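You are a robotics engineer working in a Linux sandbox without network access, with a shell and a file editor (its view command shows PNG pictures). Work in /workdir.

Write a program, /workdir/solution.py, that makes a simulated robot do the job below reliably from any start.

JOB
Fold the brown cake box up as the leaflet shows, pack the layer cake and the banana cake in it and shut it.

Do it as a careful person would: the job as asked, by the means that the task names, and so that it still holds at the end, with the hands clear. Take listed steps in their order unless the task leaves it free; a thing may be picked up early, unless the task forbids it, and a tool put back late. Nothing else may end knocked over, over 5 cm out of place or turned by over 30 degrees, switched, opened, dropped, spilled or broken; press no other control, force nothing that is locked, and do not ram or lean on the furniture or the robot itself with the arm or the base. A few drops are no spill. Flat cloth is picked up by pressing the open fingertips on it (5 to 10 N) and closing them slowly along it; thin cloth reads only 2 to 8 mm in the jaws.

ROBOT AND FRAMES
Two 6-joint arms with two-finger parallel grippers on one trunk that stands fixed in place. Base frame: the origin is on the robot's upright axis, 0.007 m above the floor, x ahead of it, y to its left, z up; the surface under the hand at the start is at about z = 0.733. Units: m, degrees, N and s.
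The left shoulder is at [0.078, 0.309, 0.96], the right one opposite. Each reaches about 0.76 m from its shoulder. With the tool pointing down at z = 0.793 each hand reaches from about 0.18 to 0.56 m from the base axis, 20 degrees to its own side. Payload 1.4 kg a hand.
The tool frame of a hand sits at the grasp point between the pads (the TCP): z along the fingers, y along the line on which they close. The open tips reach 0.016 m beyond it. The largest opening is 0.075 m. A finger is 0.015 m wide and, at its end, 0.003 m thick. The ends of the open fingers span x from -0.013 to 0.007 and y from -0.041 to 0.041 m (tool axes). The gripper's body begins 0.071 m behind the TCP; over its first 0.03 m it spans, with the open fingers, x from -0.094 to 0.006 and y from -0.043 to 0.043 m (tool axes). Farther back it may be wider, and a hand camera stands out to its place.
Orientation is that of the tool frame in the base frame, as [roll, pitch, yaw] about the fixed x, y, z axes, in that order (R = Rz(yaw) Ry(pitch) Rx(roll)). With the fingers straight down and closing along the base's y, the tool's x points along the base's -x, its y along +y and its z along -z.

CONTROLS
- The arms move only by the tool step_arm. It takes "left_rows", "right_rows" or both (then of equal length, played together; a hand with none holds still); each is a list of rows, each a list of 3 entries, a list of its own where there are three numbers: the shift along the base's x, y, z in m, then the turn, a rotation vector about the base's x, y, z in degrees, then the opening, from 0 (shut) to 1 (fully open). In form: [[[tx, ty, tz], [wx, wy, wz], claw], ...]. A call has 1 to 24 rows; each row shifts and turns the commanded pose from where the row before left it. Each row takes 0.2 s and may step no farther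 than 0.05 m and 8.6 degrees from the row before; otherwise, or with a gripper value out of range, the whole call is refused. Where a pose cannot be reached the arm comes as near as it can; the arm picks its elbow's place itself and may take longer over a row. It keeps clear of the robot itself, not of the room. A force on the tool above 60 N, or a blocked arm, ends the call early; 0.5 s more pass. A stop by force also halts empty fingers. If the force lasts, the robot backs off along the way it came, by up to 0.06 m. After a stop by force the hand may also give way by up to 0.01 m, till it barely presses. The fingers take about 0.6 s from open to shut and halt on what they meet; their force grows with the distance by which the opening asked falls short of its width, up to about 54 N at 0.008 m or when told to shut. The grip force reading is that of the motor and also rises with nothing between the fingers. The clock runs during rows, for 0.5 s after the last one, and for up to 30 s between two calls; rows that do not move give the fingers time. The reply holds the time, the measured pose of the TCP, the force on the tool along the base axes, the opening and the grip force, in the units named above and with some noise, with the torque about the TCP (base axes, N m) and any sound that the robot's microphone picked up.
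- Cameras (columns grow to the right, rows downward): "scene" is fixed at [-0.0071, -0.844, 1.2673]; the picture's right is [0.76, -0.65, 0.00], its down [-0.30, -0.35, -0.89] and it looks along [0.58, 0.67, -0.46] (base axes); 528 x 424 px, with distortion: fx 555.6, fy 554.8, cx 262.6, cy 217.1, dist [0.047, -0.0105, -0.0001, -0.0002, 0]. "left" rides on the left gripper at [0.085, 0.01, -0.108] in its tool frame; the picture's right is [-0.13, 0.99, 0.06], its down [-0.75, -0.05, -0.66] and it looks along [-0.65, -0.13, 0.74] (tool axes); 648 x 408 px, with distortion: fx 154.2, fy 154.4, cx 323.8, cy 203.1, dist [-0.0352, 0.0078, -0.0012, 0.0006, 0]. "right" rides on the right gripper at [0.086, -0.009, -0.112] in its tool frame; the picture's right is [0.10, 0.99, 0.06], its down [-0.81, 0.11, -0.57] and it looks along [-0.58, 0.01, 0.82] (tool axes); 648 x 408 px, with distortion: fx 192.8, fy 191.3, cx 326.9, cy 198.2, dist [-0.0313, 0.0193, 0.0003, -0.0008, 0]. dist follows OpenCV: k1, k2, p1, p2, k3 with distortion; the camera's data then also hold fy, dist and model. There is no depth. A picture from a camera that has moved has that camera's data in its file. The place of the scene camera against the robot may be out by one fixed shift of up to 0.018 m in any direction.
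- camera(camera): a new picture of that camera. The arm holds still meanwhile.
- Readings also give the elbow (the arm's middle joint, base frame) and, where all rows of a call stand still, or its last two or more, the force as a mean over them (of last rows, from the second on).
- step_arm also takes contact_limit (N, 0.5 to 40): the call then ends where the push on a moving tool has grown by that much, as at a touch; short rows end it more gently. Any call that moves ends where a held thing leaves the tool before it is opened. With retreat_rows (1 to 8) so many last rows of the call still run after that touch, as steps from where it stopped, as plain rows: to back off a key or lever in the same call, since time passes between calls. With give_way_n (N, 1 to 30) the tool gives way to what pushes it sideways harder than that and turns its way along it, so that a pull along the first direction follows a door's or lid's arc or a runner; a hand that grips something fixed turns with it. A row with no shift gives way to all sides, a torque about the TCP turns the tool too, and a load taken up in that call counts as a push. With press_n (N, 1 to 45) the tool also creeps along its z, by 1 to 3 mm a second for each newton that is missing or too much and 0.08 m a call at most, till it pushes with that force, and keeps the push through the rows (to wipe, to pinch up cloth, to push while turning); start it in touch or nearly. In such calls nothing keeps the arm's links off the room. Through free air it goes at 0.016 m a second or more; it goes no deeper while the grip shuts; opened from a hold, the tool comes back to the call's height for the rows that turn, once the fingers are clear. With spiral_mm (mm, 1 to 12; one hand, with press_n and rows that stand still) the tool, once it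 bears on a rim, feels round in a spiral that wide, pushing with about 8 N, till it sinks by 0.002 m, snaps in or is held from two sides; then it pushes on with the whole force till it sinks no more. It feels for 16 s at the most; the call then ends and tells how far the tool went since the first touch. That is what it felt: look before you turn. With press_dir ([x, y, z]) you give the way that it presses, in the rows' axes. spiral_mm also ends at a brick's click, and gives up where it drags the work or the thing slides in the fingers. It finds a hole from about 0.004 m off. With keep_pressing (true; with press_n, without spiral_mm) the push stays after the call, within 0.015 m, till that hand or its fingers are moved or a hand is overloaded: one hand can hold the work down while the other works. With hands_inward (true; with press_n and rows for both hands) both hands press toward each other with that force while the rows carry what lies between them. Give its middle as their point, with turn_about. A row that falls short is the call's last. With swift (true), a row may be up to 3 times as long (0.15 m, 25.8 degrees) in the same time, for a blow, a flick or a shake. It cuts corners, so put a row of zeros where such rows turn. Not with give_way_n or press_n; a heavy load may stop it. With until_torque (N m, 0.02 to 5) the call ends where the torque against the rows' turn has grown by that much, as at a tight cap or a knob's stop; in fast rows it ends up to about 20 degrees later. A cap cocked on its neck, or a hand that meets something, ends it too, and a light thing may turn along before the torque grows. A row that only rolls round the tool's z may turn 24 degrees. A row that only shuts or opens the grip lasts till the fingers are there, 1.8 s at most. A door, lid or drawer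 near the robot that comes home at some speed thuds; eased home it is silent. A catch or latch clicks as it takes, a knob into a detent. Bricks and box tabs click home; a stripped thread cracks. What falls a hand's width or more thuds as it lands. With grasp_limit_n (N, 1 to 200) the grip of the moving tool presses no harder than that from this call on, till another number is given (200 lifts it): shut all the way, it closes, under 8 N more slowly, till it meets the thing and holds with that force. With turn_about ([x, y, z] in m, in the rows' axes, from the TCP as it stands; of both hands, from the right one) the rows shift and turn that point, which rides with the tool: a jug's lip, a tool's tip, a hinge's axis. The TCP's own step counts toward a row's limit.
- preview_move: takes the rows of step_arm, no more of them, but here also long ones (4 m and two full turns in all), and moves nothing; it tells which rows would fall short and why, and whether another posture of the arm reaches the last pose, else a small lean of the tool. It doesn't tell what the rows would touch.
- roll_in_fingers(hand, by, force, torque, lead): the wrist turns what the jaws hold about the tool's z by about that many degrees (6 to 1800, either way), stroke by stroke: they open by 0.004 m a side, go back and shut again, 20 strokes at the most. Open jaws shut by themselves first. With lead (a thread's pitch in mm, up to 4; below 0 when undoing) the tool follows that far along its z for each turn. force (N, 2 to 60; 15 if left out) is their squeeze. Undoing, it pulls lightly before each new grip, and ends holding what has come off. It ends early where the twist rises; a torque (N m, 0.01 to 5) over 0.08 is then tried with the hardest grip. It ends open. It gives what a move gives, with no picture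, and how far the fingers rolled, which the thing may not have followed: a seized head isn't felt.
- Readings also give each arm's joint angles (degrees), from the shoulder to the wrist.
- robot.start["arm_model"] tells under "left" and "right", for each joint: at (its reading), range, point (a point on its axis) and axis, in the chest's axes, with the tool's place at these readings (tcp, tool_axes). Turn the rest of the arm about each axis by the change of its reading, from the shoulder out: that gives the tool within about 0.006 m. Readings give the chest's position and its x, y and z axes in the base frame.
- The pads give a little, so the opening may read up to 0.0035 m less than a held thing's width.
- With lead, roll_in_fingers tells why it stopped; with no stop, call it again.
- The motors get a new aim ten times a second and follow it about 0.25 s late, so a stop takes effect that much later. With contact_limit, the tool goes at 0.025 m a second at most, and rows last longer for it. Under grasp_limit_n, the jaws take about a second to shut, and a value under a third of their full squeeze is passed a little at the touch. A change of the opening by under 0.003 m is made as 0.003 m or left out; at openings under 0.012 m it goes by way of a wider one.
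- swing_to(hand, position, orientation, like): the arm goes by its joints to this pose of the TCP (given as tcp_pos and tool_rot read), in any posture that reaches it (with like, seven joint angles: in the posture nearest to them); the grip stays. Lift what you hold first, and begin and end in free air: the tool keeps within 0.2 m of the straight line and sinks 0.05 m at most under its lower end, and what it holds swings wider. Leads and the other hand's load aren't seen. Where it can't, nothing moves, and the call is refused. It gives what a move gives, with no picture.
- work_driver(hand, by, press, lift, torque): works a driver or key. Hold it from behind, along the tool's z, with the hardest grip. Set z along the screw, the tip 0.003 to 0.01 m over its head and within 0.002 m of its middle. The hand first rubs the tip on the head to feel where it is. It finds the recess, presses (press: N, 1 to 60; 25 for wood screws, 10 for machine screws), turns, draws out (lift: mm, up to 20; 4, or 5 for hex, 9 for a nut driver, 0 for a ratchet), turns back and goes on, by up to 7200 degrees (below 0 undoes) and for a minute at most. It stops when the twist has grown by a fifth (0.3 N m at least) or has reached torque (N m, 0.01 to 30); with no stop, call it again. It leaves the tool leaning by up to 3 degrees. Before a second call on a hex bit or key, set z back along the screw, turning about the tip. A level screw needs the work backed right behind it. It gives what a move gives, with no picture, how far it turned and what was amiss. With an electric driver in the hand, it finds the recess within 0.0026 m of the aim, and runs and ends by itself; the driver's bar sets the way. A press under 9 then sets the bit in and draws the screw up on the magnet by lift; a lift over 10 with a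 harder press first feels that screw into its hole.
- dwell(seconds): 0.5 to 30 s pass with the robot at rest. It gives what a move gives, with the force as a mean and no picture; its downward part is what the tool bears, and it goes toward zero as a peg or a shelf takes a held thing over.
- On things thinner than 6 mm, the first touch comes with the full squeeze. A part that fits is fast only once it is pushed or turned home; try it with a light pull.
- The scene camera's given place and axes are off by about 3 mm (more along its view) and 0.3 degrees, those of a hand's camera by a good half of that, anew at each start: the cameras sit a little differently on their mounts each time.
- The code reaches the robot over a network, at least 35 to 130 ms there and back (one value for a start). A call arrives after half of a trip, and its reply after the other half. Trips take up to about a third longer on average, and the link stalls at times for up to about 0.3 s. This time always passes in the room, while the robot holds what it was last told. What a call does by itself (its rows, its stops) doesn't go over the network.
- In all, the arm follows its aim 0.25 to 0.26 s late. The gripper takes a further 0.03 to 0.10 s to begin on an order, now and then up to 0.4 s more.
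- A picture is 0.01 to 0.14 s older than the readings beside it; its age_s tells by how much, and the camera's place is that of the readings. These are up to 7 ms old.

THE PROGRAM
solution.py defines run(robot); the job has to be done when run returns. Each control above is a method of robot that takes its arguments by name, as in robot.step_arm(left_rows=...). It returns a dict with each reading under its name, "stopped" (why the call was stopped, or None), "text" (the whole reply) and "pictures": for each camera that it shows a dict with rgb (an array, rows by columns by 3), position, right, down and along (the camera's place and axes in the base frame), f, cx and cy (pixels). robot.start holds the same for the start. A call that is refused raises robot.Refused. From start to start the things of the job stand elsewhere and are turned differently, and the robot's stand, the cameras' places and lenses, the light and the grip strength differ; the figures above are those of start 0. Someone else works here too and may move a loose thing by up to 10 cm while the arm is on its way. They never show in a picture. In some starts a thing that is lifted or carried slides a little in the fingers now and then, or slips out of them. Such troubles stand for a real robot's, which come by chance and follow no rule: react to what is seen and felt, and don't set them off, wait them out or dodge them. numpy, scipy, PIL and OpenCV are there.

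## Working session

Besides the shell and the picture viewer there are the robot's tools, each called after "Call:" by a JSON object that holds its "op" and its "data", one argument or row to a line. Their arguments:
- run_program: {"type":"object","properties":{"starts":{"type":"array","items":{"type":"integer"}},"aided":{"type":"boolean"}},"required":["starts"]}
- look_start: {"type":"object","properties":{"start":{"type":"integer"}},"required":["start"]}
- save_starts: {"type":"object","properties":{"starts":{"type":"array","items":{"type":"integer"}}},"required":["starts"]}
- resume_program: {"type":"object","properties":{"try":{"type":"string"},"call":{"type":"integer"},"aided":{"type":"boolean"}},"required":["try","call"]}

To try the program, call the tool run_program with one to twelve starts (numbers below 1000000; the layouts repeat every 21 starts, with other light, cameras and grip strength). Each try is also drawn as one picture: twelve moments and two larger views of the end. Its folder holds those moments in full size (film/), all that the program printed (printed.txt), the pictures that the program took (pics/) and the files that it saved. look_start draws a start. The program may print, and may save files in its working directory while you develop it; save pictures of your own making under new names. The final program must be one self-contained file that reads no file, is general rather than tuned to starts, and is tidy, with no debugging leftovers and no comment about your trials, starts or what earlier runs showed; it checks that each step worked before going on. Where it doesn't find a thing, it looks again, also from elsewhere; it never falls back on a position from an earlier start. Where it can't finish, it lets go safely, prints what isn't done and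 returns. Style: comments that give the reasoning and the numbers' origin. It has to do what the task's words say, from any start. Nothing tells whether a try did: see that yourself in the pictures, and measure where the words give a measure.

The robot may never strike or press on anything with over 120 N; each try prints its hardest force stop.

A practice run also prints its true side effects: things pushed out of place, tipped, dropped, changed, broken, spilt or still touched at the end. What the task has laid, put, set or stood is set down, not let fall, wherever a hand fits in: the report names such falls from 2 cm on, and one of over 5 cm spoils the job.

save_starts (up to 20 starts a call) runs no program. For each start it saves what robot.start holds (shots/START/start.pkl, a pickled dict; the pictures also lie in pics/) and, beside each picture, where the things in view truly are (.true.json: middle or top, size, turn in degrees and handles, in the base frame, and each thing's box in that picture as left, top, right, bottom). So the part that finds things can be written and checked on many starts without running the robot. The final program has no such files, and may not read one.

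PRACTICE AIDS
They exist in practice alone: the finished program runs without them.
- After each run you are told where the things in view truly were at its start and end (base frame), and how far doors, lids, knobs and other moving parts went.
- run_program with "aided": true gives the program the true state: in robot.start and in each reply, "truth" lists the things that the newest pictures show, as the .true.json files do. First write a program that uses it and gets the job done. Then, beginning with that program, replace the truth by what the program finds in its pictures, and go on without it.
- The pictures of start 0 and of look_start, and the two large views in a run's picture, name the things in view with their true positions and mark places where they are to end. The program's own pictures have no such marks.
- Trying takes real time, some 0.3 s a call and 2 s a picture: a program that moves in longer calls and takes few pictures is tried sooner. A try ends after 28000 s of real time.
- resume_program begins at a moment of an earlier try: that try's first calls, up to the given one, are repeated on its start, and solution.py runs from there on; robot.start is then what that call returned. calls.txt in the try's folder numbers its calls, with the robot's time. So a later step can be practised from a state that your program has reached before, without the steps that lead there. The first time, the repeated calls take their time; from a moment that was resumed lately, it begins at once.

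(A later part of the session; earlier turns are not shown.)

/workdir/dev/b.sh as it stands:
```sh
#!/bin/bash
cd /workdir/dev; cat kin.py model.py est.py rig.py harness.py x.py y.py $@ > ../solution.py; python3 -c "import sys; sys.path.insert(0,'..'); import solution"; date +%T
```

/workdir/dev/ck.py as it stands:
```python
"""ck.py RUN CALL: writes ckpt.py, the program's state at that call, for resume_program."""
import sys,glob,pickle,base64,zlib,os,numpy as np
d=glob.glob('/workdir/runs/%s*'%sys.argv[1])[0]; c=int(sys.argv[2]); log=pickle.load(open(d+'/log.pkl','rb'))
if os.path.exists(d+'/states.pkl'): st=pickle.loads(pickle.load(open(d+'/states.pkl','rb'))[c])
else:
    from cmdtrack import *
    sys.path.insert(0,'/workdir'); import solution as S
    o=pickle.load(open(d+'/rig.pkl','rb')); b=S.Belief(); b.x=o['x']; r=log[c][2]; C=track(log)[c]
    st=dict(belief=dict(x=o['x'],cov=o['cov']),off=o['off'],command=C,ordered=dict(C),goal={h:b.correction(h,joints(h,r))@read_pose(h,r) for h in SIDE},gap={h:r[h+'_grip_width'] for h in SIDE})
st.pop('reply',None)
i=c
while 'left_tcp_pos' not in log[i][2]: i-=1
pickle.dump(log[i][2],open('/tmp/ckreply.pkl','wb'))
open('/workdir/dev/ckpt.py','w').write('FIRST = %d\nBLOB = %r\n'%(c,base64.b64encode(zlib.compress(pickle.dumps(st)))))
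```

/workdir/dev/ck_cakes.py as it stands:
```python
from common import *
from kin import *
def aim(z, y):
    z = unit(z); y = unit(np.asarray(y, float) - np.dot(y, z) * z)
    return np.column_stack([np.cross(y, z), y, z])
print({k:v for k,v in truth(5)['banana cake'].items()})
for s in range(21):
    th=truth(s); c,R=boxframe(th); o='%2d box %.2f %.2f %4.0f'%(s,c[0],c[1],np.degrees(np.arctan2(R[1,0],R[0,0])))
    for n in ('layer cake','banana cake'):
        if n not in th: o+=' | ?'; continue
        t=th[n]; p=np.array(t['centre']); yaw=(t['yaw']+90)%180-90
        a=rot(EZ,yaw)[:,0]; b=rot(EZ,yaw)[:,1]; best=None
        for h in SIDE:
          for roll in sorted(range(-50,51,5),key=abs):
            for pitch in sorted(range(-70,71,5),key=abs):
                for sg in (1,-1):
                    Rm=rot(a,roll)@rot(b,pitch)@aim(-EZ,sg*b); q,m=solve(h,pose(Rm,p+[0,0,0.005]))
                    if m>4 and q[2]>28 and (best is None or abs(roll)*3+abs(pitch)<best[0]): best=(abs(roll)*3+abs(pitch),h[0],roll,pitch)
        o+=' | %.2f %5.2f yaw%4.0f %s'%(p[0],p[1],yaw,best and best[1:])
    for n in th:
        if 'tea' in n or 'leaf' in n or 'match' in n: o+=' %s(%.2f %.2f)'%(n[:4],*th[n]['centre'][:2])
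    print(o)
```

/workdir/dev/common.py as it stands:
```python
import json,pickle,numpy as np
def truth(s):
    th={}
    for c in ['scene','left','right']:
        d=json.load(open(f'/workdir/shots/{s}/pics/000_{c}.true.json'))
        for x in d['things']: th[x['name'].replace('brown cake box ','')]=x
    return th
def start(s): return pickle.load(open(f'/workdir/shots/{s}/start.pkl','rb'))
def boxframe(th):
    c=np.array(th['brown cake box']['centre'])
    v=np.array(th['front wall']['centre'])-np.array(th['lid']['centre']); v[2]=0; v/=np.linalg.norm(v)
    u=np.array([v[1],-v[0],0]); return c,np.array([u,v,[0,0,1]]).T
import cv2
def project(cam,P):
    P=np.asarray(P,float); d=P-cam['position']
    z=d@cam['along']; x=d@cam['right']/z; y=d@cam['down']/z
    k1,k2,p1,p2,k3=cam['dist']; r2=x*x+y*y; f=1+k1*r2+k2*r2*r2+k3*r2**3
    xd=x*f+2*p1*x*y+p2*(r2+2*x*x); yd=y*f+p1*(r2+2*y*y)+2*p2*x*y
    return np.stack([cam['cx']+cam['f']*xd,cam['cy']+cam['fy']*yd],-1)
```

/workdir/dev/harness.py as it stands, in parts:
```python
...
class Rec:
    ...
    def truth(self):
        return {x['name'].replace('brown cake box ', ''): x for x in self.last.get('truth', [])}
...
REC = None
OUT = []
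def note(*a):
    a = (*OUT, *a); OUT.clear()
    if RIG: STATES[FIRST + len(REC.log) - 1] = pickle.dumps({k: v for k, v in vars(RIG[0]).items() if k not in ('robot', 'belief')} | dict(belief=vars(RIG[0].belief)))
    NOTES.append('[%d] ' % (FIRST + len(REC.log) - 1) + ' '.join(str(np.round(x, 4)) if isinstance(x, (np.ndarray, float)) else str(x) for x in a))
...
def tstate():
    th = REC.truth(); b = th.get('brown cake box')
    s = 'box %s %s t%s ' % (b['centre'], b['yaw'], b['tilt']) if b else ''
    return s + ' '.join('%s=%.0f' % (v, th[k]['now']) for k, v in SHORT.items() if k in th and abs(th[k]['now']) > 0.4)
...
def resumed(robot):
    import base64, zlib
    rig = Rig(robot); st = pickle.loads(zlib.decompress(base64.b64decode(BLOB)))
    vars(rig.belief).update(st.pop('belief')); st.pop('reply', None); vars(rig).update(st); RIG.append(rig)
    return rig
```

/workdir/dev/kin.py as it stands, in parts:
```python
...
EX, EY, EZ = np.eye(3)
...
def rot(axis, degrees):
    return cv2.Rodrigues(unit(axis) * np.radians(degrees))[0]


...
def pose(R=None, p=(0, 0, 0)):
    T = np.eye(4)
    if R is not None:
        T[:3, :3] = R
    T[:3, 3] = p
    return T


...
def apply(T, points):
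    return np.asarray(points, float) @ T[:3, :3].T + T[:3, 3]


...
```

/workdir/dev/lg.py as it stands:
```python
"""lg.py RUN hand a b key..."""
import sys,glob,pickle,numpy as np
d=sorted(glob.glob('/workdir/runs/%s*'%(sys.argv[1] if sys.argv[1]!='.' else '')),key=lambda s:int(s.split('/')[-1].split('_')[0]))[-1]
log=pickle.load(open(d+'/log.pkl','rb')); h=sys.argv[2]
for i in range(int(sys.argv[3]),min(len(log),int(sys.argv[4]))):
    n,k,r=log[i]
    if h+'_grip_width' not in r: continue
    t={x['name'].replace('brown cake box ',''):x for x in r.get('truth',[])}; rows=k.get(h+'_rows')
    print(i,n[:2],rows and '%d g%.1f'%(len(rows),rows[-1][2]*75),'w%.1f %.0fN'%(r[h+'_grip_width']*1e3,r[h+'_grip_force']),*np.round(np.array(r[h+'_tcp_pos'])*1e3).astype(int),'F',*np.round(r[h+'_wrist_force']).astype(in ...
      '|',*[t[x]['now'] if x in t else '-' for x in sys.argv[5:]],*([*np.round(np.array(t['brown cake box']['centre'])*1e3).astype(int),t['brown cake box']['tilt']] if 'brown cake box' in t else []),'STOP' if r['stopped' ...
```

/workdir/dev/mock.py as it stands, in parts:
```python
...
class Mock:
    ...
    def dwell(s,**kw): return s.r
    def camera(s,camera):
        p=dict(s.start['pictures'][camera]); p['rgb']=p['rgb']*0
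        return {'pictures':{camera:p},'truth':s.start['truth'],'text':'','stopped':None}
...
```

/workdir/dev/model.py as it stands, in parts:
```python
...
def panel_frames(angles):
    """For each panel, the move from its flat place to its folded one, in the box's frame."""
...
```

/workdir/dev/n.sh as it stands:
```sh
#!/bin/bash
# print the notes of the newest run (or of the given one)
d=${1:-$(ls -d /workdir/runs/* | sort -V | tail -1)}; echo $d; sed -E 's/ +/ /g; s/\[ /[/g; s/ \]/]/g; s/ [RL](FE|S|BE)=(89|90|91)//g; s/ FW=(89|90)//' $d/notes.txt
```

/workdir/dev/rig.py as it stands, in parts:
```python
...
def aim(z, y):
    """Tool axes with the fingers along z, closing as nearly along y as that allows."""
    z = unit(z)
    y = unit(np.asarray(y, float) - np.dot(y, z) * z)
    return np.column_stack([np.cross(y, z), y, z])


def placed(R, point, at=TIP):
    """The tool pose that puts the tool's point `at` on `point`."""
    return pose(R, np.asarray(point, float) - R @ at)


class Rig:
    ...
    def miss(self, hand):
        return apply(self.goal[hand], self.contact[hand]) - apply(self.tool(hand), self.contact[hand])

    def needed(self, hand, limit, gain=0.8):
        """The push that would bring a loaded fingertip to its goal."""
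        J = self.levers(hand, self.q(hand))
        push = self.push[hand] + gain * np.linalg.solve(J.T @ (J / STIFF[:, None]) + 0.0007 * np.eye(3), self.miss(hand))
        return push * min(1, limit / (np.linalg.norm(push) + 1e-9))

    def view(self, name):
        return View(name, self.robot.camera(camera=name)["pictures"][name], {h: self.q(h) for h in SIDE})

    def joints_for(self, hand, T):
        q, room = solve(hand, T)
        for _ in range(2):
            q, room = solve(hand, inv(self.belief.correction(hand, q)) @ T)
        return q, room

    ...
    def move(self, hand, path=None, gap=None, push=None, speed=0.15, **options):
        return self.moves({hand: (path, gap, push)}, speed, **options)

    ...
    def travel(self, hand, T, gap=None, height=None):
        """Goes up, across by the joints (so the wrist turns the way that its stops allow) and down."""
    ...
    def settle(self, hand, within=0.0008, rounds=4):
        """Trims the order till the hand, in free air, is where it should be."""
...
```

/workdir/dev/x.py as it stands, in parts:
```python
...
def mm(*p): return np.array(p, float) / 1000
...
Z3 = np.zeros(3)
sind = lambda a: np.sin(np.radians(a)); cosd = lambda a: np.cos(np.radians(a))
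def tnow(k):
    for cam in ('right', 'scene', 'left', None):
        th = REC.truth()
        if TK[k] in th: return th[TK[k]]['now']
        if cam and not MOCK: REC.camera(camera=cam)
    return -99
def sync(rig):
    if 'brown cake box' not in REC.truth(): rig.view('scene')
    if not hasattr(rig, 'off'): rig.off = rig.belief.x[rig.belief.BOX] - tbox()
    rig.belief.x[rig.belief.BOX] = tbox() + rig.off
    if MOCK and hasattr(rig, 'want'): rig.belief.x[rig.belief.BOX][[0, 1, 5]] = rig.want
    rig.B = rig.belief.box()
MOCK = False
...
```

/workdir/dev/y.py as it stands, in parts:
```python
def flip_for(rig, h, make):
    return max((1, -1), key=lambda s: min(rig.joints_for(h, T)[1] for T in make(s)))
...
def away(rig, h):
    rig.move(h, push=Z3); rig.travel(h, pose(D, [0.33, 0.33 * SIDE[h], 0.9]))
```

```bash
cd /workdir/dev && python3 - <<'E'
import re
s=open('common.py').read()
s=s.replace("""    v=np.array(th['front wall']['centre'])-np.array(th['lid']['centre']); v[2]=0; v/=np.linalg.norm(v)
""","""    a=np.radians(th['brown cake box']['yaw']+270); v=np.array([np.cos(a),np.sin(a),0])
    if 'front wall' in th and 'lid' in th: v=np.array(th['front wall']['centre'])-np.array(th['lid']['centre']); v[2]=0; v/=np.linalg.norm(v)
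""")
open('common.py','w').write(s)
E
python3 ck_cakes.py; cat top.py
```

```text
{'name': 'banana cake', 'centre': [0.654, 0.12, 0.759], 'size': [0.118, 0.044, 0.03], 'yaw': 58.0, 'tilt': 0, 'foot_top_z': [0.744, 0.775]}
 0 box 0.47 -0.21   12 | 0.71  0.14 yaw -81 ('l', 35, 0) | 0.47  0.20 yaw -89 ('l', 0, 0)
 1 box 0.45 -0.12   26 | 0.58  0.23 yaw -52 ('l', 0, -10) | 0.53  0.09 yaw  -2 ('l', 0, -10)
 2 box 0.52 -0.14  -19 | 0.71  0.23 yaw  43 ('l', 0, -65) | 0.48  0.17 yaw  46 ('l', 0, 0)
 3 box 0.47 -0.05   15 | 0.65  0.11 yaw  23 ('l', 0, -45) | 0.52  0.33 yaw  43 ('l', 0, 0)
 4 box 0.50 -0.18   -6 | 0.59  0.11 yaw  62 ('l', -10, 0) | 0.42  0.08 yaw  56 ('l', 0, 0)
 5 box 0.49 -0.13   -6 | 0.45  0.30 yaw -19 ('l', 0, 0) | 0.65  0.12 yaw  58 ('l', -20, 0)
 6 box 0.48 -0.09   51 | 0.59  0.23 yaw -31 ('l', 0, -15) | 0.52  0.45 yaw -24 ('l', 0, 0)
 7 box 0.39 -0.12   -1 | 0.50  0.30 yaw   3 ('l', 0, 0) | 0.52  0.16 yaw -14 ('l', 0, 0)
 8 box 0.47 -0.06    1 | 0.56  0.19 yaw -39 ('l', 0, -10) | 0.58  0.32 yaw  67 ('l', 0, 0)
 9 box 0.48 -0.16  -15 | 0.63  0.06 yaw -44 ('l', 0, -35) | 0.62  0.24 yaw  37 ('l', 0, -20)
10 box 0.41 -0.26   10 | 0.58  0.16 yaw  40 ('l', 0, -15) | 0.53  0.03 yaw  28 ('l', 0, -15)
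11 box 0.49 -0.08    3 | 0.62  0.16 yaw  -6 ('l', 0, -25) | 0.65  0.28 yaw  78 ('l', -15, 0)
12 box 0.51 -0.14   -4 | 0.55  0.33 yaw -21 ('l', 0, 0) | 0.54  0.21 yaw  -7 ('l', 0, 0)
13 box 0.48 -0.19   22 | 0.66  0.09 yaw -74 ('l', 0, -60) | 0.52  0.07 yaw  14 ('l', 0, -10)
14 box 0.42 -0.28  -42 | 0.48 -0.01 yaw -19 ('r', 0, -5) | 0.69  0.21 yaw  -5 ('l', 0, -40)
15 box 0.45 -0.25  -11 | 0.42  0.01 yaw -34 ('l', 0, 0) | 0.53  0.15 yaw   1 ('l', 0, -5)
16 box 0.39 -0.22  -10 | 0.44  0.03 yaw  32 ('l', 0, 0) | 0.64  0.10 yaw  77 ('l', -20, 0)
17 box 0.46 -0.21   20 | 0.48  0.11 yaw  89 ('l', 0, 0) | 0.69  0.27 yaw -34 ('l', 0, -40)
18 box 0.48 -0.22   25 | 0.66  0.05 yaw -26 ('l', 0, -40) | 0.50  0.14 yaw -86 ('l', 0, 0)
19 box 0.42 -0.35   10 | 0.49 -0.06 yaw  20 ('r', 0, -5) | 0.47  0.08 yaw  67 ('l', 0, 0)
20 box 0.46 -0.15    1 | 0.39  0.08 yaw  21 ('l', 0, 0) | 0.63  0.11 yaw  -8 ('l', 0, -30)
from common import *
import sys
def top(s,N=300,x0=0.1,x1=1.0,y0=-0.75,y1=0.6):
    st=start(s); th=truth(s); z=th['brown cake box']['centre'][2]
    k=N/(y1-y0); H=int((x1-x0)*k)
    X,Y=np.meshgrid(x1-np.arange(H)/k,y1-np.arange(N)/k,indexing='ij'); P=np.stack([X,Y,X*0+z],-1)
    out=np.zeros((H,N,3),np.uint8)
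    for c in ('left','right','scene'):
        cam=st['pictures'][c]; px=project(cam,P).astype(np.float32); d=P-cam['position']; zz=d@cam['along']
        h,w=cam['rgb'].shape[:2]
        ok=(zz>0.4*np.linalg.norm(d,axis=-1))&(px[...,0]>0)&(px[...,0]<w-1)&(px[...,1]>0)&(px[...,1]<h-1)
        im=cv2.remap(cam['rgb'],px[...,0],px[...,1],cv2.INTER_LINEAR); out[ok]=im[ok]
    out=out[...,::-1].copy()
    for x in (0.3,0.4,0.5): cv2.line(out,(0,int((x1-x)*k)),(N,int((x1-x)*k)),(255,0,0) if x!=0.4 else (0,0,255),1)
    for y in (-0.3,0,0.3): cv2.line(out,(int((y1-y)*k),H-12),(int((y1-y)*k),H),(0,255,255),2)
    cv2.putText(out,str(s),(4,16),0,0.55,(0,255,255),2)
    return out
ims=[top(s) for s in range(21)]+[top(s) for s in (21,22,23,24)]
cv2.imwrite('/tmp/a.png',np.vstack([np.hstack(ims[i:i+5]) for i in range(0,25,5)]))
```

```bash
cd /workdir/dev && python3 ck.py 034 367 && cat > e14.py <<'E'
def tcake(rig, n):
    for cam in ('scene', 'left', None):
        th = REC.truth()
        if n in th: break
        if cam: REC.camera(camera=cam)
    t = th[n]; return pose(rot(EZ, t['yaw']), np.array(t['centre']) + rig.off[:3] / 1000), t
def pack(rig, n, v):
    h = 'left'; sync(rig); K, t = tcake(rig, n); best = None
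    for roll in range(-40, 41, 5):
        for pitch in range(-30, 31, 5):
            for s in (1, -1):
                for turn in (0, 180):
                    G = pose(rot(EY, pitch) @ aim(-EZ, s * EY), mm(0, 0, 6)); A = K @ pose(rot(EX, roll)) @ G; B = rig.B @ pose(rot(EZ, turn), mm(0, v, 1.5 + t['size'][2] * 500)) @ G
                    if min(rig.joints_for(h, T)[1] for T in (A, B)) > 5 and rig.joints_for(h, A)[0][2] > 35 and (best is None or 3 * abs(roll) + abs(pitch) < best[0]): best = (3 * abs(roll) + abs(pitch), A, B, roll, pitch)
    _, A, B, roll, pitch = best; up = lambda z: pose(None, mm(0, 0, z))
    def log(s): t = tcake(rig, n)[1]; OUT.append('%s w%.1f %.1fN %s t%s y%s' % (s, rig.reply['left_grip_width'] * 1000, rig.reply['left_grip_force'], t['centre'], t['tilt'], t['yaw']))
    rig.travel(h, up(40) @ A, 0.075); rig.view(h); rig.move(h, A, speed=0.08); rig.settle(h, 0.002); rig.move(h, gap=0, grasp_limit_n=3); log('grip %d %d' % (roll, pitch))
    rig.move(h, up(80) @ A, speed=0.08); log('up'); rig.view(h); rig.travel(h, up(50) @ B); rig.settle(h, 0.002); log('over'); rig.view(h); rig.move(h, B, speed=0.05); log('down')
    rig.move(h, gap=0.058, grasp_limit_n=200); rig.move(h, up(70) @ B); log('off'); rig.view(h); note(tstate())
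def shut(rig):
    h = 'right'; sync(rig); r = 140
    def log(t): OUT.append('%s:%.0f/%.0f/%s' % (t, tnow('back'), tnow('lid'), REC.truth().get('lid flap', {}).get('now', '')))
    def fb(): OUT.append('m%.0f,%.0f,%.0f p%.0f,%.0f,%.0f' % (*rig.miss(h) * 1000, *rig.push[h]))
    W = lambda s: rig.B @ placed(aim([0.35, 0, -1], [0, s, 0]), mm(-25, 78, 32)); W = W(flip_for(rig, 'left', lambda s: [W(s)]))
    rig.travel('left', W, 0.03); rig.settle('left', 0.002); rig.move('left', gap=0.007)
    Fr = lambda b, l, f: panel_frames(dict(back=b, lid=l, flap=f))
    G = lambda s: placed(aim([0.35, 1, 0], [0, 0, s]), mm(0, -287.2 - 22, 0))
    way = [(0, 0, 100), (7, 5, 100), (12, 10, 100), (18, 17, 100), (25, 21, 100)]
    s = flip_for(rig, h, lambda s: [rig.B @ Fr(*w)['flap'] @ G(s) for w in way]); P = [rig.B @ Fr(*w)['flap'] @ G(s) for w in way]
    rig.travel(h, P[0], 0.04); rig.move(h, gap=0); rig.move(h, P, speed=0.1); rig.reply = rig.robot.dwell(seconds=4); log('lift')
    rig.move(h, P[3]); rig.move(h, gap=0.075); rig.move(h, P[3] @ pose(None, mm(0, 0, -20))); log('rest'); note(tstate())
    b0, l0 = (5, 5) if MOCK else (tnow('back'), tnow('lid')); sync(rig); assert b0 + l0 > 3
    def T(b, l, r, t, off=0): return rig.B @ placed(aim([0.3, sind(t), -cosd(t)], [0, 1, 0]), apply(Fr(b, l, 0)['lid'], mm(0, -134.5 - r, -3 - off)))
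    low = lambda v, z: rig.B @ placed(aim([0.3, sind(58), -cosd(58)], [0, 1, 0]), mm(0, v, z))
    rig.travel(h, low(-320, 25), 0, 0.17); rig.move(h, low(-305, 6)); rig.settle(h, 0.002); rig.move(h, low(-268, 6), speed=0.08); log('in')
    for b, l, t in [(14, 11, 58), (25, 18, 58), (42, 15, 58), (60, 12, 58), (80, 12, 55), (90, 20, 50), (90, 35, 45), (90, 48, 40), (90, 60, 35)]:
        rig.move(h, [T(b0 + (b - b0) * k, l0 + (l - l0) * k, r - 5, t) for k in (0.5, 1)], push=rig.needed(h, 6), speed=0.1); b0, l0 = b, l; log('go'); fb(); assert MOCK or tnow('back') + tnow('lid') > b + l - 20
        if l == 20:
            rig.reply = rig.robot.dwell(seconds=4); note(tstate()); rig.move('left', gap=0.03); up = pose(None, mm(0, 0, 35)) @ W; rig.move('left', up)
            rig.move('left', pose(None, mm(0, 110, 0)) @ up); rig.travel('left', rig.B @ placed(aim([0.2, -1, -0.6], [1, 0, 0]), mm(0, 110, 80)), 0, 0.06); note(tstate()); sync(rig)
    rig.view('scene'); rig.view('left'); rig.reply = rig.robot.dwell(seconds=1); note(tstate()); sync(rig)
    for l in (66, 72, 76, 80, 85, 90, 90):
        rig.move(h, T(90, l, r - 5, 30), push=rig.needed(h, 6), speed=0.05); log('l%d' % l); fb()
    rig.view('scene'); rig.view('left'); rig.reply = rig.robot.dwell(seconds=10); note(rig.reply.get('heard'), tstate())
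    rig.move('left', pose(None, mm(0, 40, 30)) @ rig.goal['left'])
    rig.move(h, T(90, 90, 120, 20, 100), push=Z3, speed=0.05); log('off'); rig.view('scene'); rig.reply = rig.robot.dwell(seconds=10); log('later'); note(tstate())
def main(robot):
    rig = resumed(robot); away(rig, 'right'); pack(rig, 'layer cake', -36); pack(rig, 'banana cake', 24); shut(rig)
E
./b.sh ckpt.py e14.py && python3 mock.py 5 && tail -3 /tmp/notes.txt | cut -c1-300
```

```text
11:07:18
mock done 73
[425] go:-0/0/96.8 m-0,-0,-1 p1,0,-0 go:-0/0/96.8 m-0,-0,-1 p1,0,-1 go:-0/0/96.8 m-1,-1,-1 p1,0,-1 box [0.417, 0.017, 0.746] -179.0 t0 LS=90 RFE=90 RBE=90 LBE=89 FW=90 WT=82 IW=98 RW=90 LW=93 FL=97
[435] l66:-0/0/96.8 m-1,-1,-0 p0,0,-1 l72:-0/0/96.8 m-0,-0,-0 p0,0,-1 l76:-0/0/96.8 m-0,-0,-0 p0,0,-1 l80:-0/0/96.8 m-0,-0,-0 p0,0,-1 l85:-0/0/96.8 m-0,-0,-0 p0,0,-1 l90:-0/0/96.8 m-0,-0,-0 p0,0,-1 l90:-0/0/96.8 m-0,0,-0 p0,0,-1 None box [0.417, 0.017, 0.746] -179.0 t0 LS=90 RFE=90 RBE=90 LBE=89 FW=
[439] off:-0/0/96.8 later:-0/0/96.8 box [0.417, 0.017, 0.746] -179.0 t0 LS=90 RFE=90 RBE=90 LBE=89 FW=90 WT=82 IW=98 RW=90 LW=93 FL=97
```

Call:
{"op": "resume_program", "data": {
  "try": "034_start5",
  "call": 367,
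  "aided": true
}}

```text
start 5: the program ran to its end; ended at 761 s after 51 calls; force stops 0; side effects: order box front is still touched; order box inner is still touched; picture: runs/037_start5/film.png
truly, at the start (base frame, m): brown cake box middle [0.488, -0.129, 0.746], turned 174.0 degrees; layer cake middle [0.45, 0.303, 0.759], turned 161.0 degrees; brown cake box inside top [0.487, -0.131, 0.747], turned 174.0 degrees; banana cake middle [0.654, 0.12, 0.759], turned 58.0 degrees; brown cake box right side middle [0.37, -0.117, 0.746], turned to 0.0 degrees (shut 90.0, open 0.0); brown cake box right back ear middle [0.36, -0.225, 0.746], turned to 0.0 degrees (shut 90.0, open 0.0); brown cake box right front ear middle [0.381, -0.01, 0.746], turned to -0.0 degrees (shut 90.0, open 0.0); brown cake box right lid wing middle [0.36, -0.332, 0.746], turned to 0.0 degrees (shut 90.0, open 0.0); brown cake box back wall middle [0.477, -0.237, 0.746], turned to -0.0 degrees (shut 90.0, open 0.0); brown cake box front wall middle [0.498, -0.021, 0.746], turned to -0.0 degrees (shut 90.0, open 0.0); brown cake box lid middle [0.467, -0.339, 0.746], turned to 0.0 degrees (shut 90.0, open 0.0); brown cake box wall top middle [0.501, 0.008, 0.746], turned to -0.0 degrees (shut 90.0, open 0.0); brown cake box inner wall middle [0.504, 0.038, 0.746], turned to -0.0 degrees (shut 90.0, open 0.0); brown cake box left side middle [0.605, -0.141, 0.746], turned to 0.0 degrees (shut 90.0, open 0.0); brown cake box left back ear middle [0.594, -0.248, 0.746], turned to 0.0 degrees (shut 90.0, open 0.0); brown cake box lid flap middle [0.457, -0.437, 0.746], turned to 0.0 degrees (shut 90.0, open 0.0)
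truly, at the end (base frame, m): brown cake box middle [0.337, -0.088, 0.746], turned -167.0 degrees; layer cake middle [0.344, -0.124, 0.762], turned -167.0 degrees; brown cake box inside top [0.337, -0.089, 0.747], turned -167.0 degrees; banana cake middle [0.415, 0.038, 0.759], turned -180.0 degrees; brown cake box wall top middle [0.319, -0.012, 0.799], turned to 81.6 degrees (shut 90.0, open 0.0); brown cake box inner wall middle [0.32, -0.015, 0.774], turned to 98.8 degrees (shut 90.0, open 0.0); brown cake box front wall middle [0.318, -0.008, 0.772], turned to 90.0 degrees (shut 90.0, open 0.0); brown cake box left front ear middle [0.38, 0.003, 0.772], turned to 89.6 degrees (shut 90.0, open 0.0); brown cake box right side middle [0.247, -0.108, 0.772], turned to 89.3 degrees (shut 90.0, open 0.0); brown cake box lid flap middle [0.4, -0.363, 0.787], turned to 96.9 degrees (shut 90.0, open 0.0); brown cake box lid middle [0.384, -0.293, 0.759], turned to -2.7 degrees (shut 90.0, open 0.0); brown cake box right lid wing middle [0.3, -0.314, 0.78], turned to 89.9 degrees (shut 90.0, open 0.0); brown cake box left lid wing middle [0.468, -0.275, 0.78], turned to 93.0 degrees (shut 90.0, open 0.0); brown cake box left side middle [0.426, -0.067, 0.772], turned to 89.8 degrees (shut 90.0, open 0.0); brown cake box right back ear middle [0.294, -0.178, 0.773], turned to 89.5 degrees (shut 90.0, open 0.0); brown cake box back wall middle [0.361, -0.193, 0.749], turned to 7.5 degrees (shut 90.0, open 0.0)
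truly, parts that move: brown cake box right side turns from 90 (shut) to 0 (open) degrees: 0 at the start, 0 to 89.3 on the way, 89.3 at the end; brown cake box right back ear turns from 90 (shut) to 0 (open) degrees: 0 at the start, 0 to 89.6 on the way, 89.5 at the end; brown cake box right front ear turns from 90 (shut) to 0 (open) degrees: -0 at the start, -0 to 89.6 on the way, 89.6 at the end; brown cake box right lid wing turns from 90 (shut) to 0 (open) degrees: 0 at the start, 0 to 89.9 on the way, 89.9 at the end; brown cake box back wall turns from 90 (shut) to 0 (open) degrees: -0 at the start, -0 to 30.2 on the way, 7.5 at the end; brown cake box front wall turns from 90 (shut) to 0 (open) degrees: -0 at the start, -0 to 90 on the way, 90 at the end; brown cake box lid turns from 90 (shut) to 0 (open) degrees: 0 at the start, -2.7 to 14.3 on the way, -2.7 at the end; brown cake box wall top turns from 90 (shut) to 0 (open) degrees: -0 at the start, -0 to 81.6 on the way, 81.6 at the end
[418] EXC RuntimeError('MARGIN right [-25.  46.  65.  97. -34. -65.]') order:393 < moves:416 < move:397 < travel:467 < shut:726 < main:739
```

```bash
cd /workdir/dev && ./n.sh
```

```text
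/workdir/runs/037_start5
[387] grip 0 0 w43.5 6.6N [0.45, 0.301, 0.759] t0 y162.0 up w43.5 6.6N [0.454, 0.301, 0.829] t0 y162.0 over w43.5 6.0N [0.414, -0.02, 0.814] t0 y-179.0 down w43.5 6.8N [0.416, -0.021, 0.774] t0 y-179.0 off w57.6 0.2N [0.416, -0.021, 0.762] t0 y-179.0 box [0.417, 0.017, 0.746] -179.0 t0 WT=82 IW=98 BW=0 RW=90 FL=97
[407] grip -20 0 w51.2 1.7N [0.654, 0.121, 0.759] t0 y58.0 LEFT up w48.6 6.4N [0.643, 0.125, 0.794] t1 y58.0 over w48.6 6.1N [0.413, 0.042, 0.802] t18 y-179.0 down w48.6 6.3N [0.415, 0.04, 0.765] t18 y-179.0 off w58.7 0.1N [0.415, 0.038, 0.759] t0 y-180.0 box [0.337, -0.088, 0.746] -167.0 t0 WT=82 IW=98 RW=90 LW=93 FL=97
[418] lift:30/14/102.4 rest:8/-3/96.9 box [0.337, -0.088, 0.746] -167.0 t0 WT=82 IW=99 BW=8 LID=-3 RW=90 LW=93 FL=97
[418] EXC RuntimeError('MARGIN right [-25. 46. 65. 97. -34. -65.]') order:393 < moves:416 < move:397 < travel:467 < shut:726 < main:739
```

View /workdir/runs/037_start5/film.png

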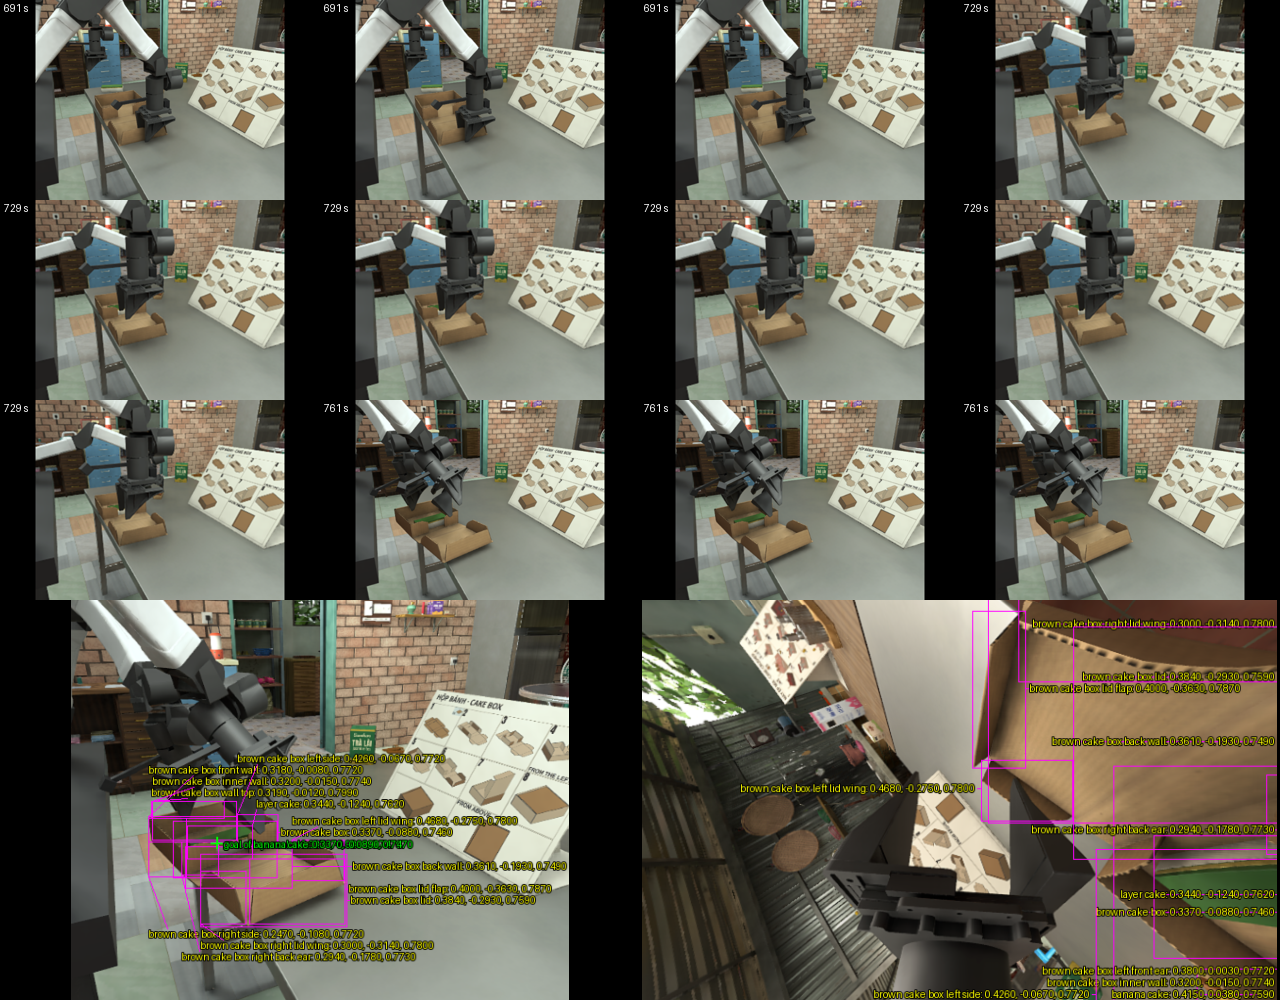

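```bash
cd /workdir/dev && python3 lg.py . left 368 408
```

```text
368 st None w40.3 0N 337 332 880 F 1 0 1 | 417 17 746 0 
369 st None w40.3 0N 337 332 880 F 2 0 0 | 417 17 746 0 
370 st 7 g75.0 w75.0 0N 444 310 787 F 1 0 1 | 417 17 746 0 
372 st 3 g75.0 w75.0 0N 442 309 760 F -1 1 10 | 417 17 746 0 
373 st 1 g75.0 w75.0 0N 445 306 760 F -5 1 4 | 417 17 746 0 
374 st 1 g75.0 w75.0 0N 448 304 760 F 5 2 3 | 417 17 746 0 
375 st 1 g75.0 w75.0 0N 452 302 761 F 5 2 2 | 417 17 746 0 
376 st 1 g75.0 w75.0 0N 452 302 761 F -5 0 1 | 417 17 746 0 
377 st 1 g0.0 w43.5 7N 453 301 761 F 0 0 1 | 417 17 746 0 
378 st 5 g0.0 w43.5 7N 456 302 831 F -4 1 -3 | 417 17 746 0 
380 st 11 g0.0 w43.5 7N 415 -30 815 F -8 7 0 | 417 17 746 0 
381 st 1 g0.0 w43.5 6N 415 -24 815 F -4 3 -2 | 417 17 746 0 
382 st 1 g0.0 w43.5 6N 415 -24 820 F -2 0 -2 | 417 17 746 0 
384 st 6 g0.0 w43.5 7N 417 -25 779 F 1 0 0 | 417 17 746 0 
385 st 1 g58.0 w57.6 0N 417 -25 779 F -2 1 0 | 417 17 746 0 
386 st 3 g58.0 w57.6 0N 417 -25 845 F -3 2 -1 | 417 17 746 0 
388 st 24 g75.0 w74.6 0N 643 119 859 F 10 -4 0 | 417 17 746 0 
389 st 3 g75.0 w74.6 0N 655 123 825 F -2 0 1 | 417 17 746 0 
391 st 3 g75.0 w74.6 0N 655 122 782 F -5 2 1 | 417 17 746 0 
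392 st 1 g75.0 w74.6 0N 655 122 779 F -1 -1 6 | 417 17 746 0 
393 st 1 g75.0 w74.5 0N 655 122 779 F -9 2 6 | 417 17 746 0 
394 st 1 g75.0 w74.5 0N 654 122 778 F -7 1 8 | 417 17 746 0 
395 st 1 g75.0 w74.5 0N 654 122 778 F 1 0 10 | 417 17 746 0 
396 st 1 g0.0 w51.2 2N 654 123 774 F -4 0 7 | 417 17 746 0 
397 st 5 g0.0 w48.6 6N 639 127 781 F -4 1 0 | 417 17 746 0 STOP
398 st 2 g0.0 w48.6 6N 646 125 815 F -12 4 -1 | 417 17 746 0 
400 st 23 g0.0 w48.6 6N 414 44 800 F 4 -3 0 | 334 -82 746 0 
401 st 1 g0.0 w48.6 6N 412 39 815 F 4 -2 0 | 336 -85 746 0 
402 st 1 g0.0 w48.6 6N 415 37 821 F 8 -5 -2 | 338 -86 746 0 
404 st 6 g0.0 w48.6 6N 417 35 783 F -1 2 3 | 338 -88 746 0 
405 st 1 g58.0 w58.7 0N 417 35 782 F -2 1 1 | 337 -88 746 0 
406 st 3 g58.0 w58.7 0N 418 34 844 F -2 1 -2 | 337 -88 746 0 
```

```bash
cd /workdir/dev && python3 ck.py 037 387 && sed -i "s/^    rig = resumed(robot); away.*/    rig = resumed(robot); rig.trim['left'] *= 0; shut(rig)/" e14.py && ./b.sh ckpt.py e14.py && python3 mock.py 5 && tail -1 /tmp/notes.txt | cut -c1-200
```

```text
11:09:44
mock done 46
[432] off:0/-99/96.8 later:0/-99/96.8 box [0.417, 0.017, 0.746] -179.0 t0 RS=89 LS=90 RFE=90 LFE=90 RBE=90 LBE=89 FW=90 WT=82 IW=98 BW=0 RW=90 FL=97
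```

Call:
{"op": "resume_program", "data": {
  "try": "037_start5",
  "call": 387,
  "aided": true
}}

```text
start 5: the program ran to its end; ended at 762 s after 28 calls; force stops 0; side effects: order box lid is still touched; picture: runs/038_start5/film.png
truly, at the start (base frame, m): brown cake box middle [0.488, -0.129, 0.746], turned 174.0 degrees; layer cake middle [0.45, 0.303, 0.759], turned 161.0 degrees; brown cake box inside top [0.487, -0.131, 0.747], turned 174.0 degrees; banana cake middle [0.654, 0.12, 0.759], turned 58.0 degrees; brown cake box right side middle [0.37, -0.117, 0.746], turned to 0.0 degrees (shut 90.0, open 0.0); brown cake box right back ear middle [0.36, -0.225, 0.746], turned to 0.0 degrees (shut 90.0, open 0.0); brown cake box right front ear middle [0.381, -0.01, 0.746], turned to -0.0 degrees (shut 90.0, open 0.0); brown cake box right lid wing middle [0.36, -0.332, 0.746], turned to 0.0 degrees (shut 90.0, open 0.0); brown cake box back wall middle [0.477, -0.237, 0.746], turned to -0.0 degrees (shut 90.0, open 0.0); brown cake box front wall middle [0.498, -0.021, 0.746], turned to -0.0 degrees (shut 90.0, open 0.0); brown cake box lid middle [0.467, -0.339, 0.746], turned to 0.0 degrees (shut 90.0, open 0.0); brown cake box wall top middle [0.501, 0.008, 0.746], turned to -0.0 degrees (shut 90.0, open 0.0); brown cake box inner wall middle [0.504, 0.038, 0.746], turned to -0.0 degrees (shut 90.0, open 0.0); brown cake box left side middle [0.605, -0.141, 0.746], turned to 0.0 degrees (shut 90.0, open 0.0); brown cake box left back ear middle [0.594, -0.248, 0.746], turned to 0.0 degrees (shut 90.0, open 0.0); brown cake box lid flap middle [0.457, -0.437, 0.746], turned to 0.0 degrees (shut 90.0, open 0.0)
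truly, at the end (base frame, m): brown cake box middle [0.418, 0.095, 0.746], turned -179.0 degrees; layer cake middle [0.416, 0.057, 0.762], turned -179.0 degrees; brown cake box inside top [0.418, 0.093, 0.747], turned -179.0 degrees; banana cake middle [0.654, 0.12, 0.759], turned 58.0 degrees; brown cake box lid middle [0.418, 0.035, 0.872], turned to 15.9 degrees (shut 90.0, open 0.0); brown cake box wall top middle [0.417, 0.174, 0.799], turned to 81.1 degrees (shut 90.0, open 0.0); brown cake box lid flap middle [0.418, 0.077, 0.937], turned to 96.8 degrees (shut 90.0, open 0.0); brown cake box inner wall middle [0.417, 0.17, 0.774], turned to 98.0 degrees (shut 90.0, open 0.0); brown cake box front wall middle [0.417, 0.177, 0.772], turned to 89.5 degrees (shut 90.0, open 0.0); brown cake box right front ear middle [0.354, 0.173, 0.773], turned to 89.6 degrees (shut 90.0, open 0.0); brown cake box left lid wing middle [0.504, 0.057, 0.87], turned to 93.0 degrees (shut 90.0, open 0.0); brown cake box right lid wing middle [0.331, 0.055, 0.87], turned to 89.9 degrees (shut 90.0, open 0.0); brown cake box right side middle [0.326, 0.094, 0.772], turned to 89.3 degrees (shut 90.0, open 0.0); brown cake box left side middle [0.509, 0.096, 0.772], turned to 89.8 degrees (shut 90.0, open 0.0); brown cake box back wall middle [0.418, 0.014, 0.772], turned to 90.5 degrees (shut 90.0, open 0.0); brown cake box right back ear middle [0.356, 0.016, 0.773], turned to 90.0 degrees (shut 90.0, open 0.0)
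truly, parts that move: brown cake box right side turns from 90 (shut) to 0 (open) degrees: 0 at the start, 0 to 89.3 on the way, 89.3 at the end; brown cake box right back ear turns from 90 (shut) to 0 (open) degrees: 0 at the start, 0 to 90 on the way, 90 at the end; brown cake box right front ear turns from 90 (shut) to 0 (open) degrees: -0 at the start, -0 to 90 on the way, 89.6 at the end; brown cake box right lid wing turns from 90 (shut) to 0 (open) degrees: 0 at the start, 0 to 89.9 on the way, 89.9 at the end; brown cake box back wall turns from 90 (shut) to 0 (open) degrees: -0 at the start, -0 to 90.5 on the way, 90.5 at the end; brown cake box front wall turns from 90 (shut) to 0 (open) degrees: -0 at the start, -0 to 90.4 on the way, 89.5 at the end; brown cake box lid turns from 90 (shut) to 0 (open) degrees: 0 at the start, -2.7 to 17 on the way, 15.9 at the end; brown cake box wall top turns from 90 (shut) to 0 (open) degrees: -0 at the start, -0 to 81.6 on the way, 81.1 at the end
[415] go:90/15/96.9 m1,-1,-3 p-0,0,1 go:90/16/96.8 m-2,1,-3 p-0,1,1 EXC AssertionError() shut:728 < main:739
```

```bash
cd /workdir/dev && ./n.sh
```

```text
/workdir/runs/038_start5
[398] lift:30/13/103.2 rest:7/-3/96.9 box [0.418, 0.017, 0.746] -179.0 t0 WT=82 IW=99 BW=7 LID=-3 RW=90 LW=93 FL=97
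[409] in:7/-3/96.9 go:19/5/96.9 m-5,4,4 p0,2,-0 go:32/11/96.9 m-1,-2,1 p-1,2,1 go:45/11/96.9 m2,-3,1 p-1,1,1 go:60/11/96.9 m3,-2,2 p-1,1,2 go:80/11/96.9 m2,-2,-2 p-1,0,2 go:90/17/96.9 m0,0,-5 p-1,-0,2 box [0.419, 0.022, 0.746] -179.0 t0 WT=82 IW=99 BW=90 LID=17 RW=90 LW=93 FL=97
[413] box [0.419, 0.022, 0.746] -179.0 t0 WT=81 IW=98 BW=90 LID=17 RW=90 LW=93 FL=97
[415] go:90/15/96.9 m1,-1,-3 p-0,0,1 go:90/16/96.8 m-2,1,-3 p-0,1,1 EXC AssertionError() shut:728 < main:739
```

```bash
cd /workdir/dev && python3 ck.py 038 413 && cat > e15.py <<'E'
def main(robot):
    rig = resumed(robot); h = 'right'; sync(rig); r = 135
    def log(t): OUT.append('%s:%.0f/%.0f/%s' % (t, tnow('back'), tnow('lid'), REC.truth().get('lid flap', {}).get('now', '')))
    def fb(): OUT.append('m%.0f,%.0f,%.0f p%.0f,%.0f,%.0f' % (*rig.miss(h) * 1000, *rig.push[h]))
    Fr = lambda b, l, f: panel_frames(dict(back=b, lid=l, flap=f))
    def T(b, l, r, t, off=0): return rig.B @ placed(aim([0.3, sind(t), -cosd(t)], [0, 1, 0]), apply(Fr(b, l, 0)['lid'], mm(0, -134.5 - r, -3 - off)))
    S = lambda v, z: rig.B @ placed(aim([0.2, -1, -0.6], [1, 0, 0]), mm(0, v, z))
    rig.move('left', S(95, 40)); rig.move('left', S(86, 40), speed=0.05); rig.settle('left', 0.002); b0, l0 = 90, 20
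    for b, l, t in [(90, 30, 45), (90, 42, 45), (90, 52, 40), (90, 62, 35)]:
        rig.move(h, [T(b0 + (b - b0) * k, l0 + (l - l0) * k, r, t) for k in (0.5, 1)], push=rig.needed(h, 6), speed=0.1); b0, l0 = b, l; log('go'); fb(); assert MOCK or tnow('back') + tnow('lid') > b + l - 20
    rig.view('scene'); rig.view('left'); rig.reply = rig.robot.dwell(seconds=1); note(tstate()); sync(rig)
    for l in (66, 70):
        rig.move(h, T(90, l, r, 30), push=rig.needed(h, 6), speed=0.05); log('l%d' % l); fb()
    note(tstate())
    for l in (74, 78, 84, 90, 90):
        rig.move(h, T(90, l, r, 30), push=rig.needed(h, 5), speed=0.05); log('l%d' % l); fb()
    rig.view('scene'); rig.view('left'); rig.reply = rig.robot.dwell(seconds=10); note(rig.reply.get('heard'), tstate())
    rig.move('left', pose(None, mm(0, 40, 30)) @ rig.goal['left'])
    rig.move(h, T(90, 90, 120, 20, 100), push=Z3, speed=0.05); log('off'); rig.view('scene'); rig.reply = rig.robot.dwell(seconds=10); log('later'); note(tstate())
E
./b.sh ckpt.py e15.py && python3 mock.py 5 && tail -1 /tmp/notes.txt | cut -c1-200
```

```text
11:12:14
mock done 25
[437] off:90/17/96.9 later:90/17/96.9 box [0.419, 0.022, 0.746] -179.0 t0 RS=89 LS=90 RFE=90 RBE=90 LBE=90 FW=90 WT=81 IW=98 BW=90 LID=17 RW=90 LW=93 FL=97
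```

Call:
{"op": "resume_program", "data": {
  "try": "038_start5",
  "call": 413,
  "aided": true
}}

```text
start 5: the program ran to its end; ended at 800 s after 25 calls; force stops 0; side effects: order box lid is still touched; picture: runs/039_start5/film.png
truly, at the start (base frame, m): brown cake box middle [0.488, -0.129, 0.746], turned 174.0 degrees; layer cake middle [0.45, 0.303, 0.759], turned 161.0 degrees; brown cake box inside top [0.487, -0.131, 0.747], turned 174.0 degrees; banana cake middle [0.654, 0.12, 0.759], turned 58.0 degrees; brown cake box right side middle [0.37, -0.117, 0.746], turned to 0.0 degrees (shut 90.0, open 0.0); brown cake box right back ear middle [0.36, -0.225, 0.746], turned to 0.0 degrees (shut 90.0, open 0.0); brown cake box right front ear middle [0.381, -0.01, 0.746], turned to -0.0 degrees (shut 90.0, open 0.0); brown cake box right lid wing middle [0.36, -0.332, 0.746], turned to 0.0 degrees (shut 90.0, open 0.0); brown cake box back wall middle [0.477, -0.237, 0.746], turned to -0.0 degrees (shut 90.0, open 0.0); brown cake box front wall middle [0.498, -0.021, 0.746], turned to -0.0 degrees (shut 90.0, open 0.0); brown cake box lid middle [0.467, -0.339, 0.746], turned to 0.0 degrees (shut 90.0, open 0.0); brown cake box wall top middle [0.501, 0.008, 0.746], turned to -0.0 degrees (shut 90.0, open 0.0); brown cake box inner wall middle [0.504, 0.038, 0.746], turned to -0.0 degrees (shut 90.0, open 0.0); brown cake box left side middle [0.605, -0.141, 0.746], turned to 0.0 degrees (shut 90.0, open 0.0); brown cake box left back ear middle [0.594, -0.248, 0.746], turned to 0.0 degrees (shut 90.0, open 0.0); brown cake box lid flap middle [0.457, -0.437, 0.746], turned to 0.0 degrees (shut 90.0, open 0.0)
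truly, at the end (base frame, m): brown cake box middle [0.428, 0.027, 0.746], turned -177.0 degrees; banana cake middle [0.654, 0.12, 0.759], turned 58.0 degrees; brown cake box lid flap middle [0.426, 0.072, 0.871], turned to 96.6 degrees (shut 90.0, open 0.0); brown cake box wall top middle [0.424, 0.106, 0.799], turned to 87.0 degrees (shut 90.0, open 0.0); brown cake box front wall middle [0.424, 0.109, 0.772], turned to 89.5 degrees (shut 90.0, open 0.0); brown cake box inner wall middle [0.424, 0.102, 0.773], turned to 92.2 degrees (shut 90.0, open 0.0); brown cake box lid middle [0.429, 0.0, 0.844], turned to 60.6 degrees (shut 90.0, open 0.0); brown cake box right lid wing middle [0.341, 0.011, 0.83], turned to 89.9 degrees (shut 90.0, open 0.0); brown cake box left lid wing middle [0.514, 0.019, 0.83], turned to 92.9 degrees (shut 90.0, open 0.0); brown cake box right side middle [0.336, 0.023, 0.772], turned to 89.5 degrees (shut 90.0, open 0.0); brown cake box back wall middle [0.431, -0.058, 0.772], turned to 82.5 degrees (shut 90.0, open 0.0); brown cake box right back ear middle [0.369, -0.054, 0.772], turned to 89.1 degrees (shut 90.0, open 0.0)
truly, parts that move: brown cake box right side turns from 90 (shut) to 0 (open) degrees: 0 at the start, 0 to 89.5 on the way, 89.5 at the end; brown cake box right back ear turns from 90 (shut) to 0 (open) degrees: 0 at the start, 0 to 90.2 on the way, 89.1 at the end; brown cake box right front ear turns from 90 (shut) to 0 (open) degrees: -0 at the start, -0 to 90 on the way, 89.6 at the end; brown cake box right lid wing turns from 90 (shut) to 0 (open) degrees: 0 at the start, 0 to 89.9 on the way, 89.9 at the end; brown cake box back wall turns from 90 (shut) to 0 (open) degrees: -0 at the start, -0 to 90.5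 on the way, 82.5 at the end; brown cake box front wall turns from 90 (shut) to 0 (open) degrees: -0 at the start, -0 to 90.5 on the way, 89.5 at the end; brown cake box lid turns from 90 (shut) to 0 (open) degrees: 0 at the start, -2.7 to 92 on the way, 60.6 at the end; brown cake box wall top turns from 90 (shut) to 0 (open) degrees: -0 at the start, -0 to 87.2 on the way, 87 at the end
```

```bash
cd /workdir/dev && ./n.sh
```

```text
/workdir/runs/039_start5
[424] go:90/29/96.9 m-2,-1,-5 p-0,0,1 go:90/41/96.9 m-2,-2,-5 p-0,1,0 go:90/51/96.9 m-2,-2,-5 p-0,1,-0 go:90/62/96.9 m-2,-3,-4 p-0,1,-1 box [0.419, 0.022, 0.746] -179.0 t0 WT=81 IW=98 BW=90 LID=62 RW=90 LW=93 FL=97
[426] l66:90/66/96.9 m-2,-4,-2 p-0,1,-1 l70:90/70/96.9 m-1,-2,-3 p-1,0,-1 box [0.419, 0.022, 0.746] -179.0 t0 WT=81 IW=98 BW=90 LID=70 RW=90 LW=93 FL=97
[434] l74:90/73/96.9 m-1,-1,-6 p-1,-0,-1 l78:90/73/96.9 m-1,1,-14 p-0,0,-2 l84:90/73/96.9 m-5,-1,-28 p1,2,-5 l90:90/73/98.1 m-11,-6,-41 p1,2,-4 l90:90/73/98.3 m-11,-6,-41 p1,2,-4 None box [0.428, 0.027, 0.746] -177.0 t0 WT=87 IW=92 BW=90 LID=92 RW=90 LW=93 FL=97
[438] off:82/61/96.6 later:82/61/96.6 box [0.428, 0.027, 0.746] -177.0 t0 WT=87 IW=92 BW=82 LID=61 RW=90 LW=93 FL=97
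```

```bash
cd /workdir/dev && ./n.sh ../runs/034_start5 | cut -c1-330
```

```text
../runs/034_start5
[254] ['heard: click, click'] seat:90/80/100 w9.0 23N [-0.0034 -0.0022 -0.0053] ['stops so far: 1, the hardest at 60 N', 'stopped in row 1 (left hand): the force on the tool passed its limit at 60 N (the readings are from after the stop); the commanded pose is now the measured one'] ['stops so far: 1, the hardest at 60 N'] seat:
[296] ['stops so far: 1, the hardest at 60 N'] ['stops so far: 1, the hardest at 60 N'] ['stops so far: 1, the hardest at 60 N'] ['stops so far: 1, the hardest at 60 N'] ['stops so far: 1, the hardest at 60 N'] ['stops so far: 1, the hardest at 60 N'] ['stops so far: 1, the hardest at 60 N'] ['stops so far: 1, the hardest at 60 
[334] ['stops so far: 1, the hardest at 60 N'] ['stops so far: 1, the hardest at 60 N'] ['stops so far: 1, the hardest at 60 N'] ['stops so far: 1, the hardest at 60 N'] ['stops so far: 1, the hardest at 60 N'] ['stops so far: 1, the hardest at 60 N'] ['stops so far: 1, the hardest at 60 N'] ['stops so far: 1, the hardest at 60 
[367] ['stops so far: 1, the hardest at 60 N'] ['stops so far: 1, the hardest at 60 N'] ['stops so far: 1, the hardest at 60 N'] ['stops so far: 1, the hardest at 60 N'] ['stops so far: 1, the hardest at 60 N'] ['stops so far: 1, the hardest at 60 N'] ['stops so far: 1, the hardest at 60 N'] ['stops so far: 1, the hardest at 60 
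[382] ['stops so far: 1, the hardest at 60 N'] ['stops so far: 1, the hardest at 60 N'] ['stops so far: 1, the hardest at 60 N'] ['stops so far: 1, the hardest at 60 N'] ['stops so far: 1, the hardest at 60 N'] ['stops so far: 1, the hardest at 60 N'] ['stops so far: 1, the hardest at 60 N'] lift:30/14/102.4 ['stops so far: 1, t
[402] ['stops so far: 1, the hardest at 60 N'] ['stops so far: 1, the hardest at 60 N'] ['stops so far: 1, the hardest at 60 N'] ['stops so far: 1, the hardest at 60 N'] ['stops so far: 1, the hardest at 60 N'] in:-99/-3/96.8 ['stops so far: 1, the hardest at 60 N'] go:20/6/96.8 m-6,3,-0 p-0,3,-0 ['stops so far: 1, the hardest a
[403] ['stops so far: 1, the hardest at 60 N'] go:73/9/78.6 m-24,35,-3 p1,3,-2 EXC AssertionError() shut:709 < main:731
```

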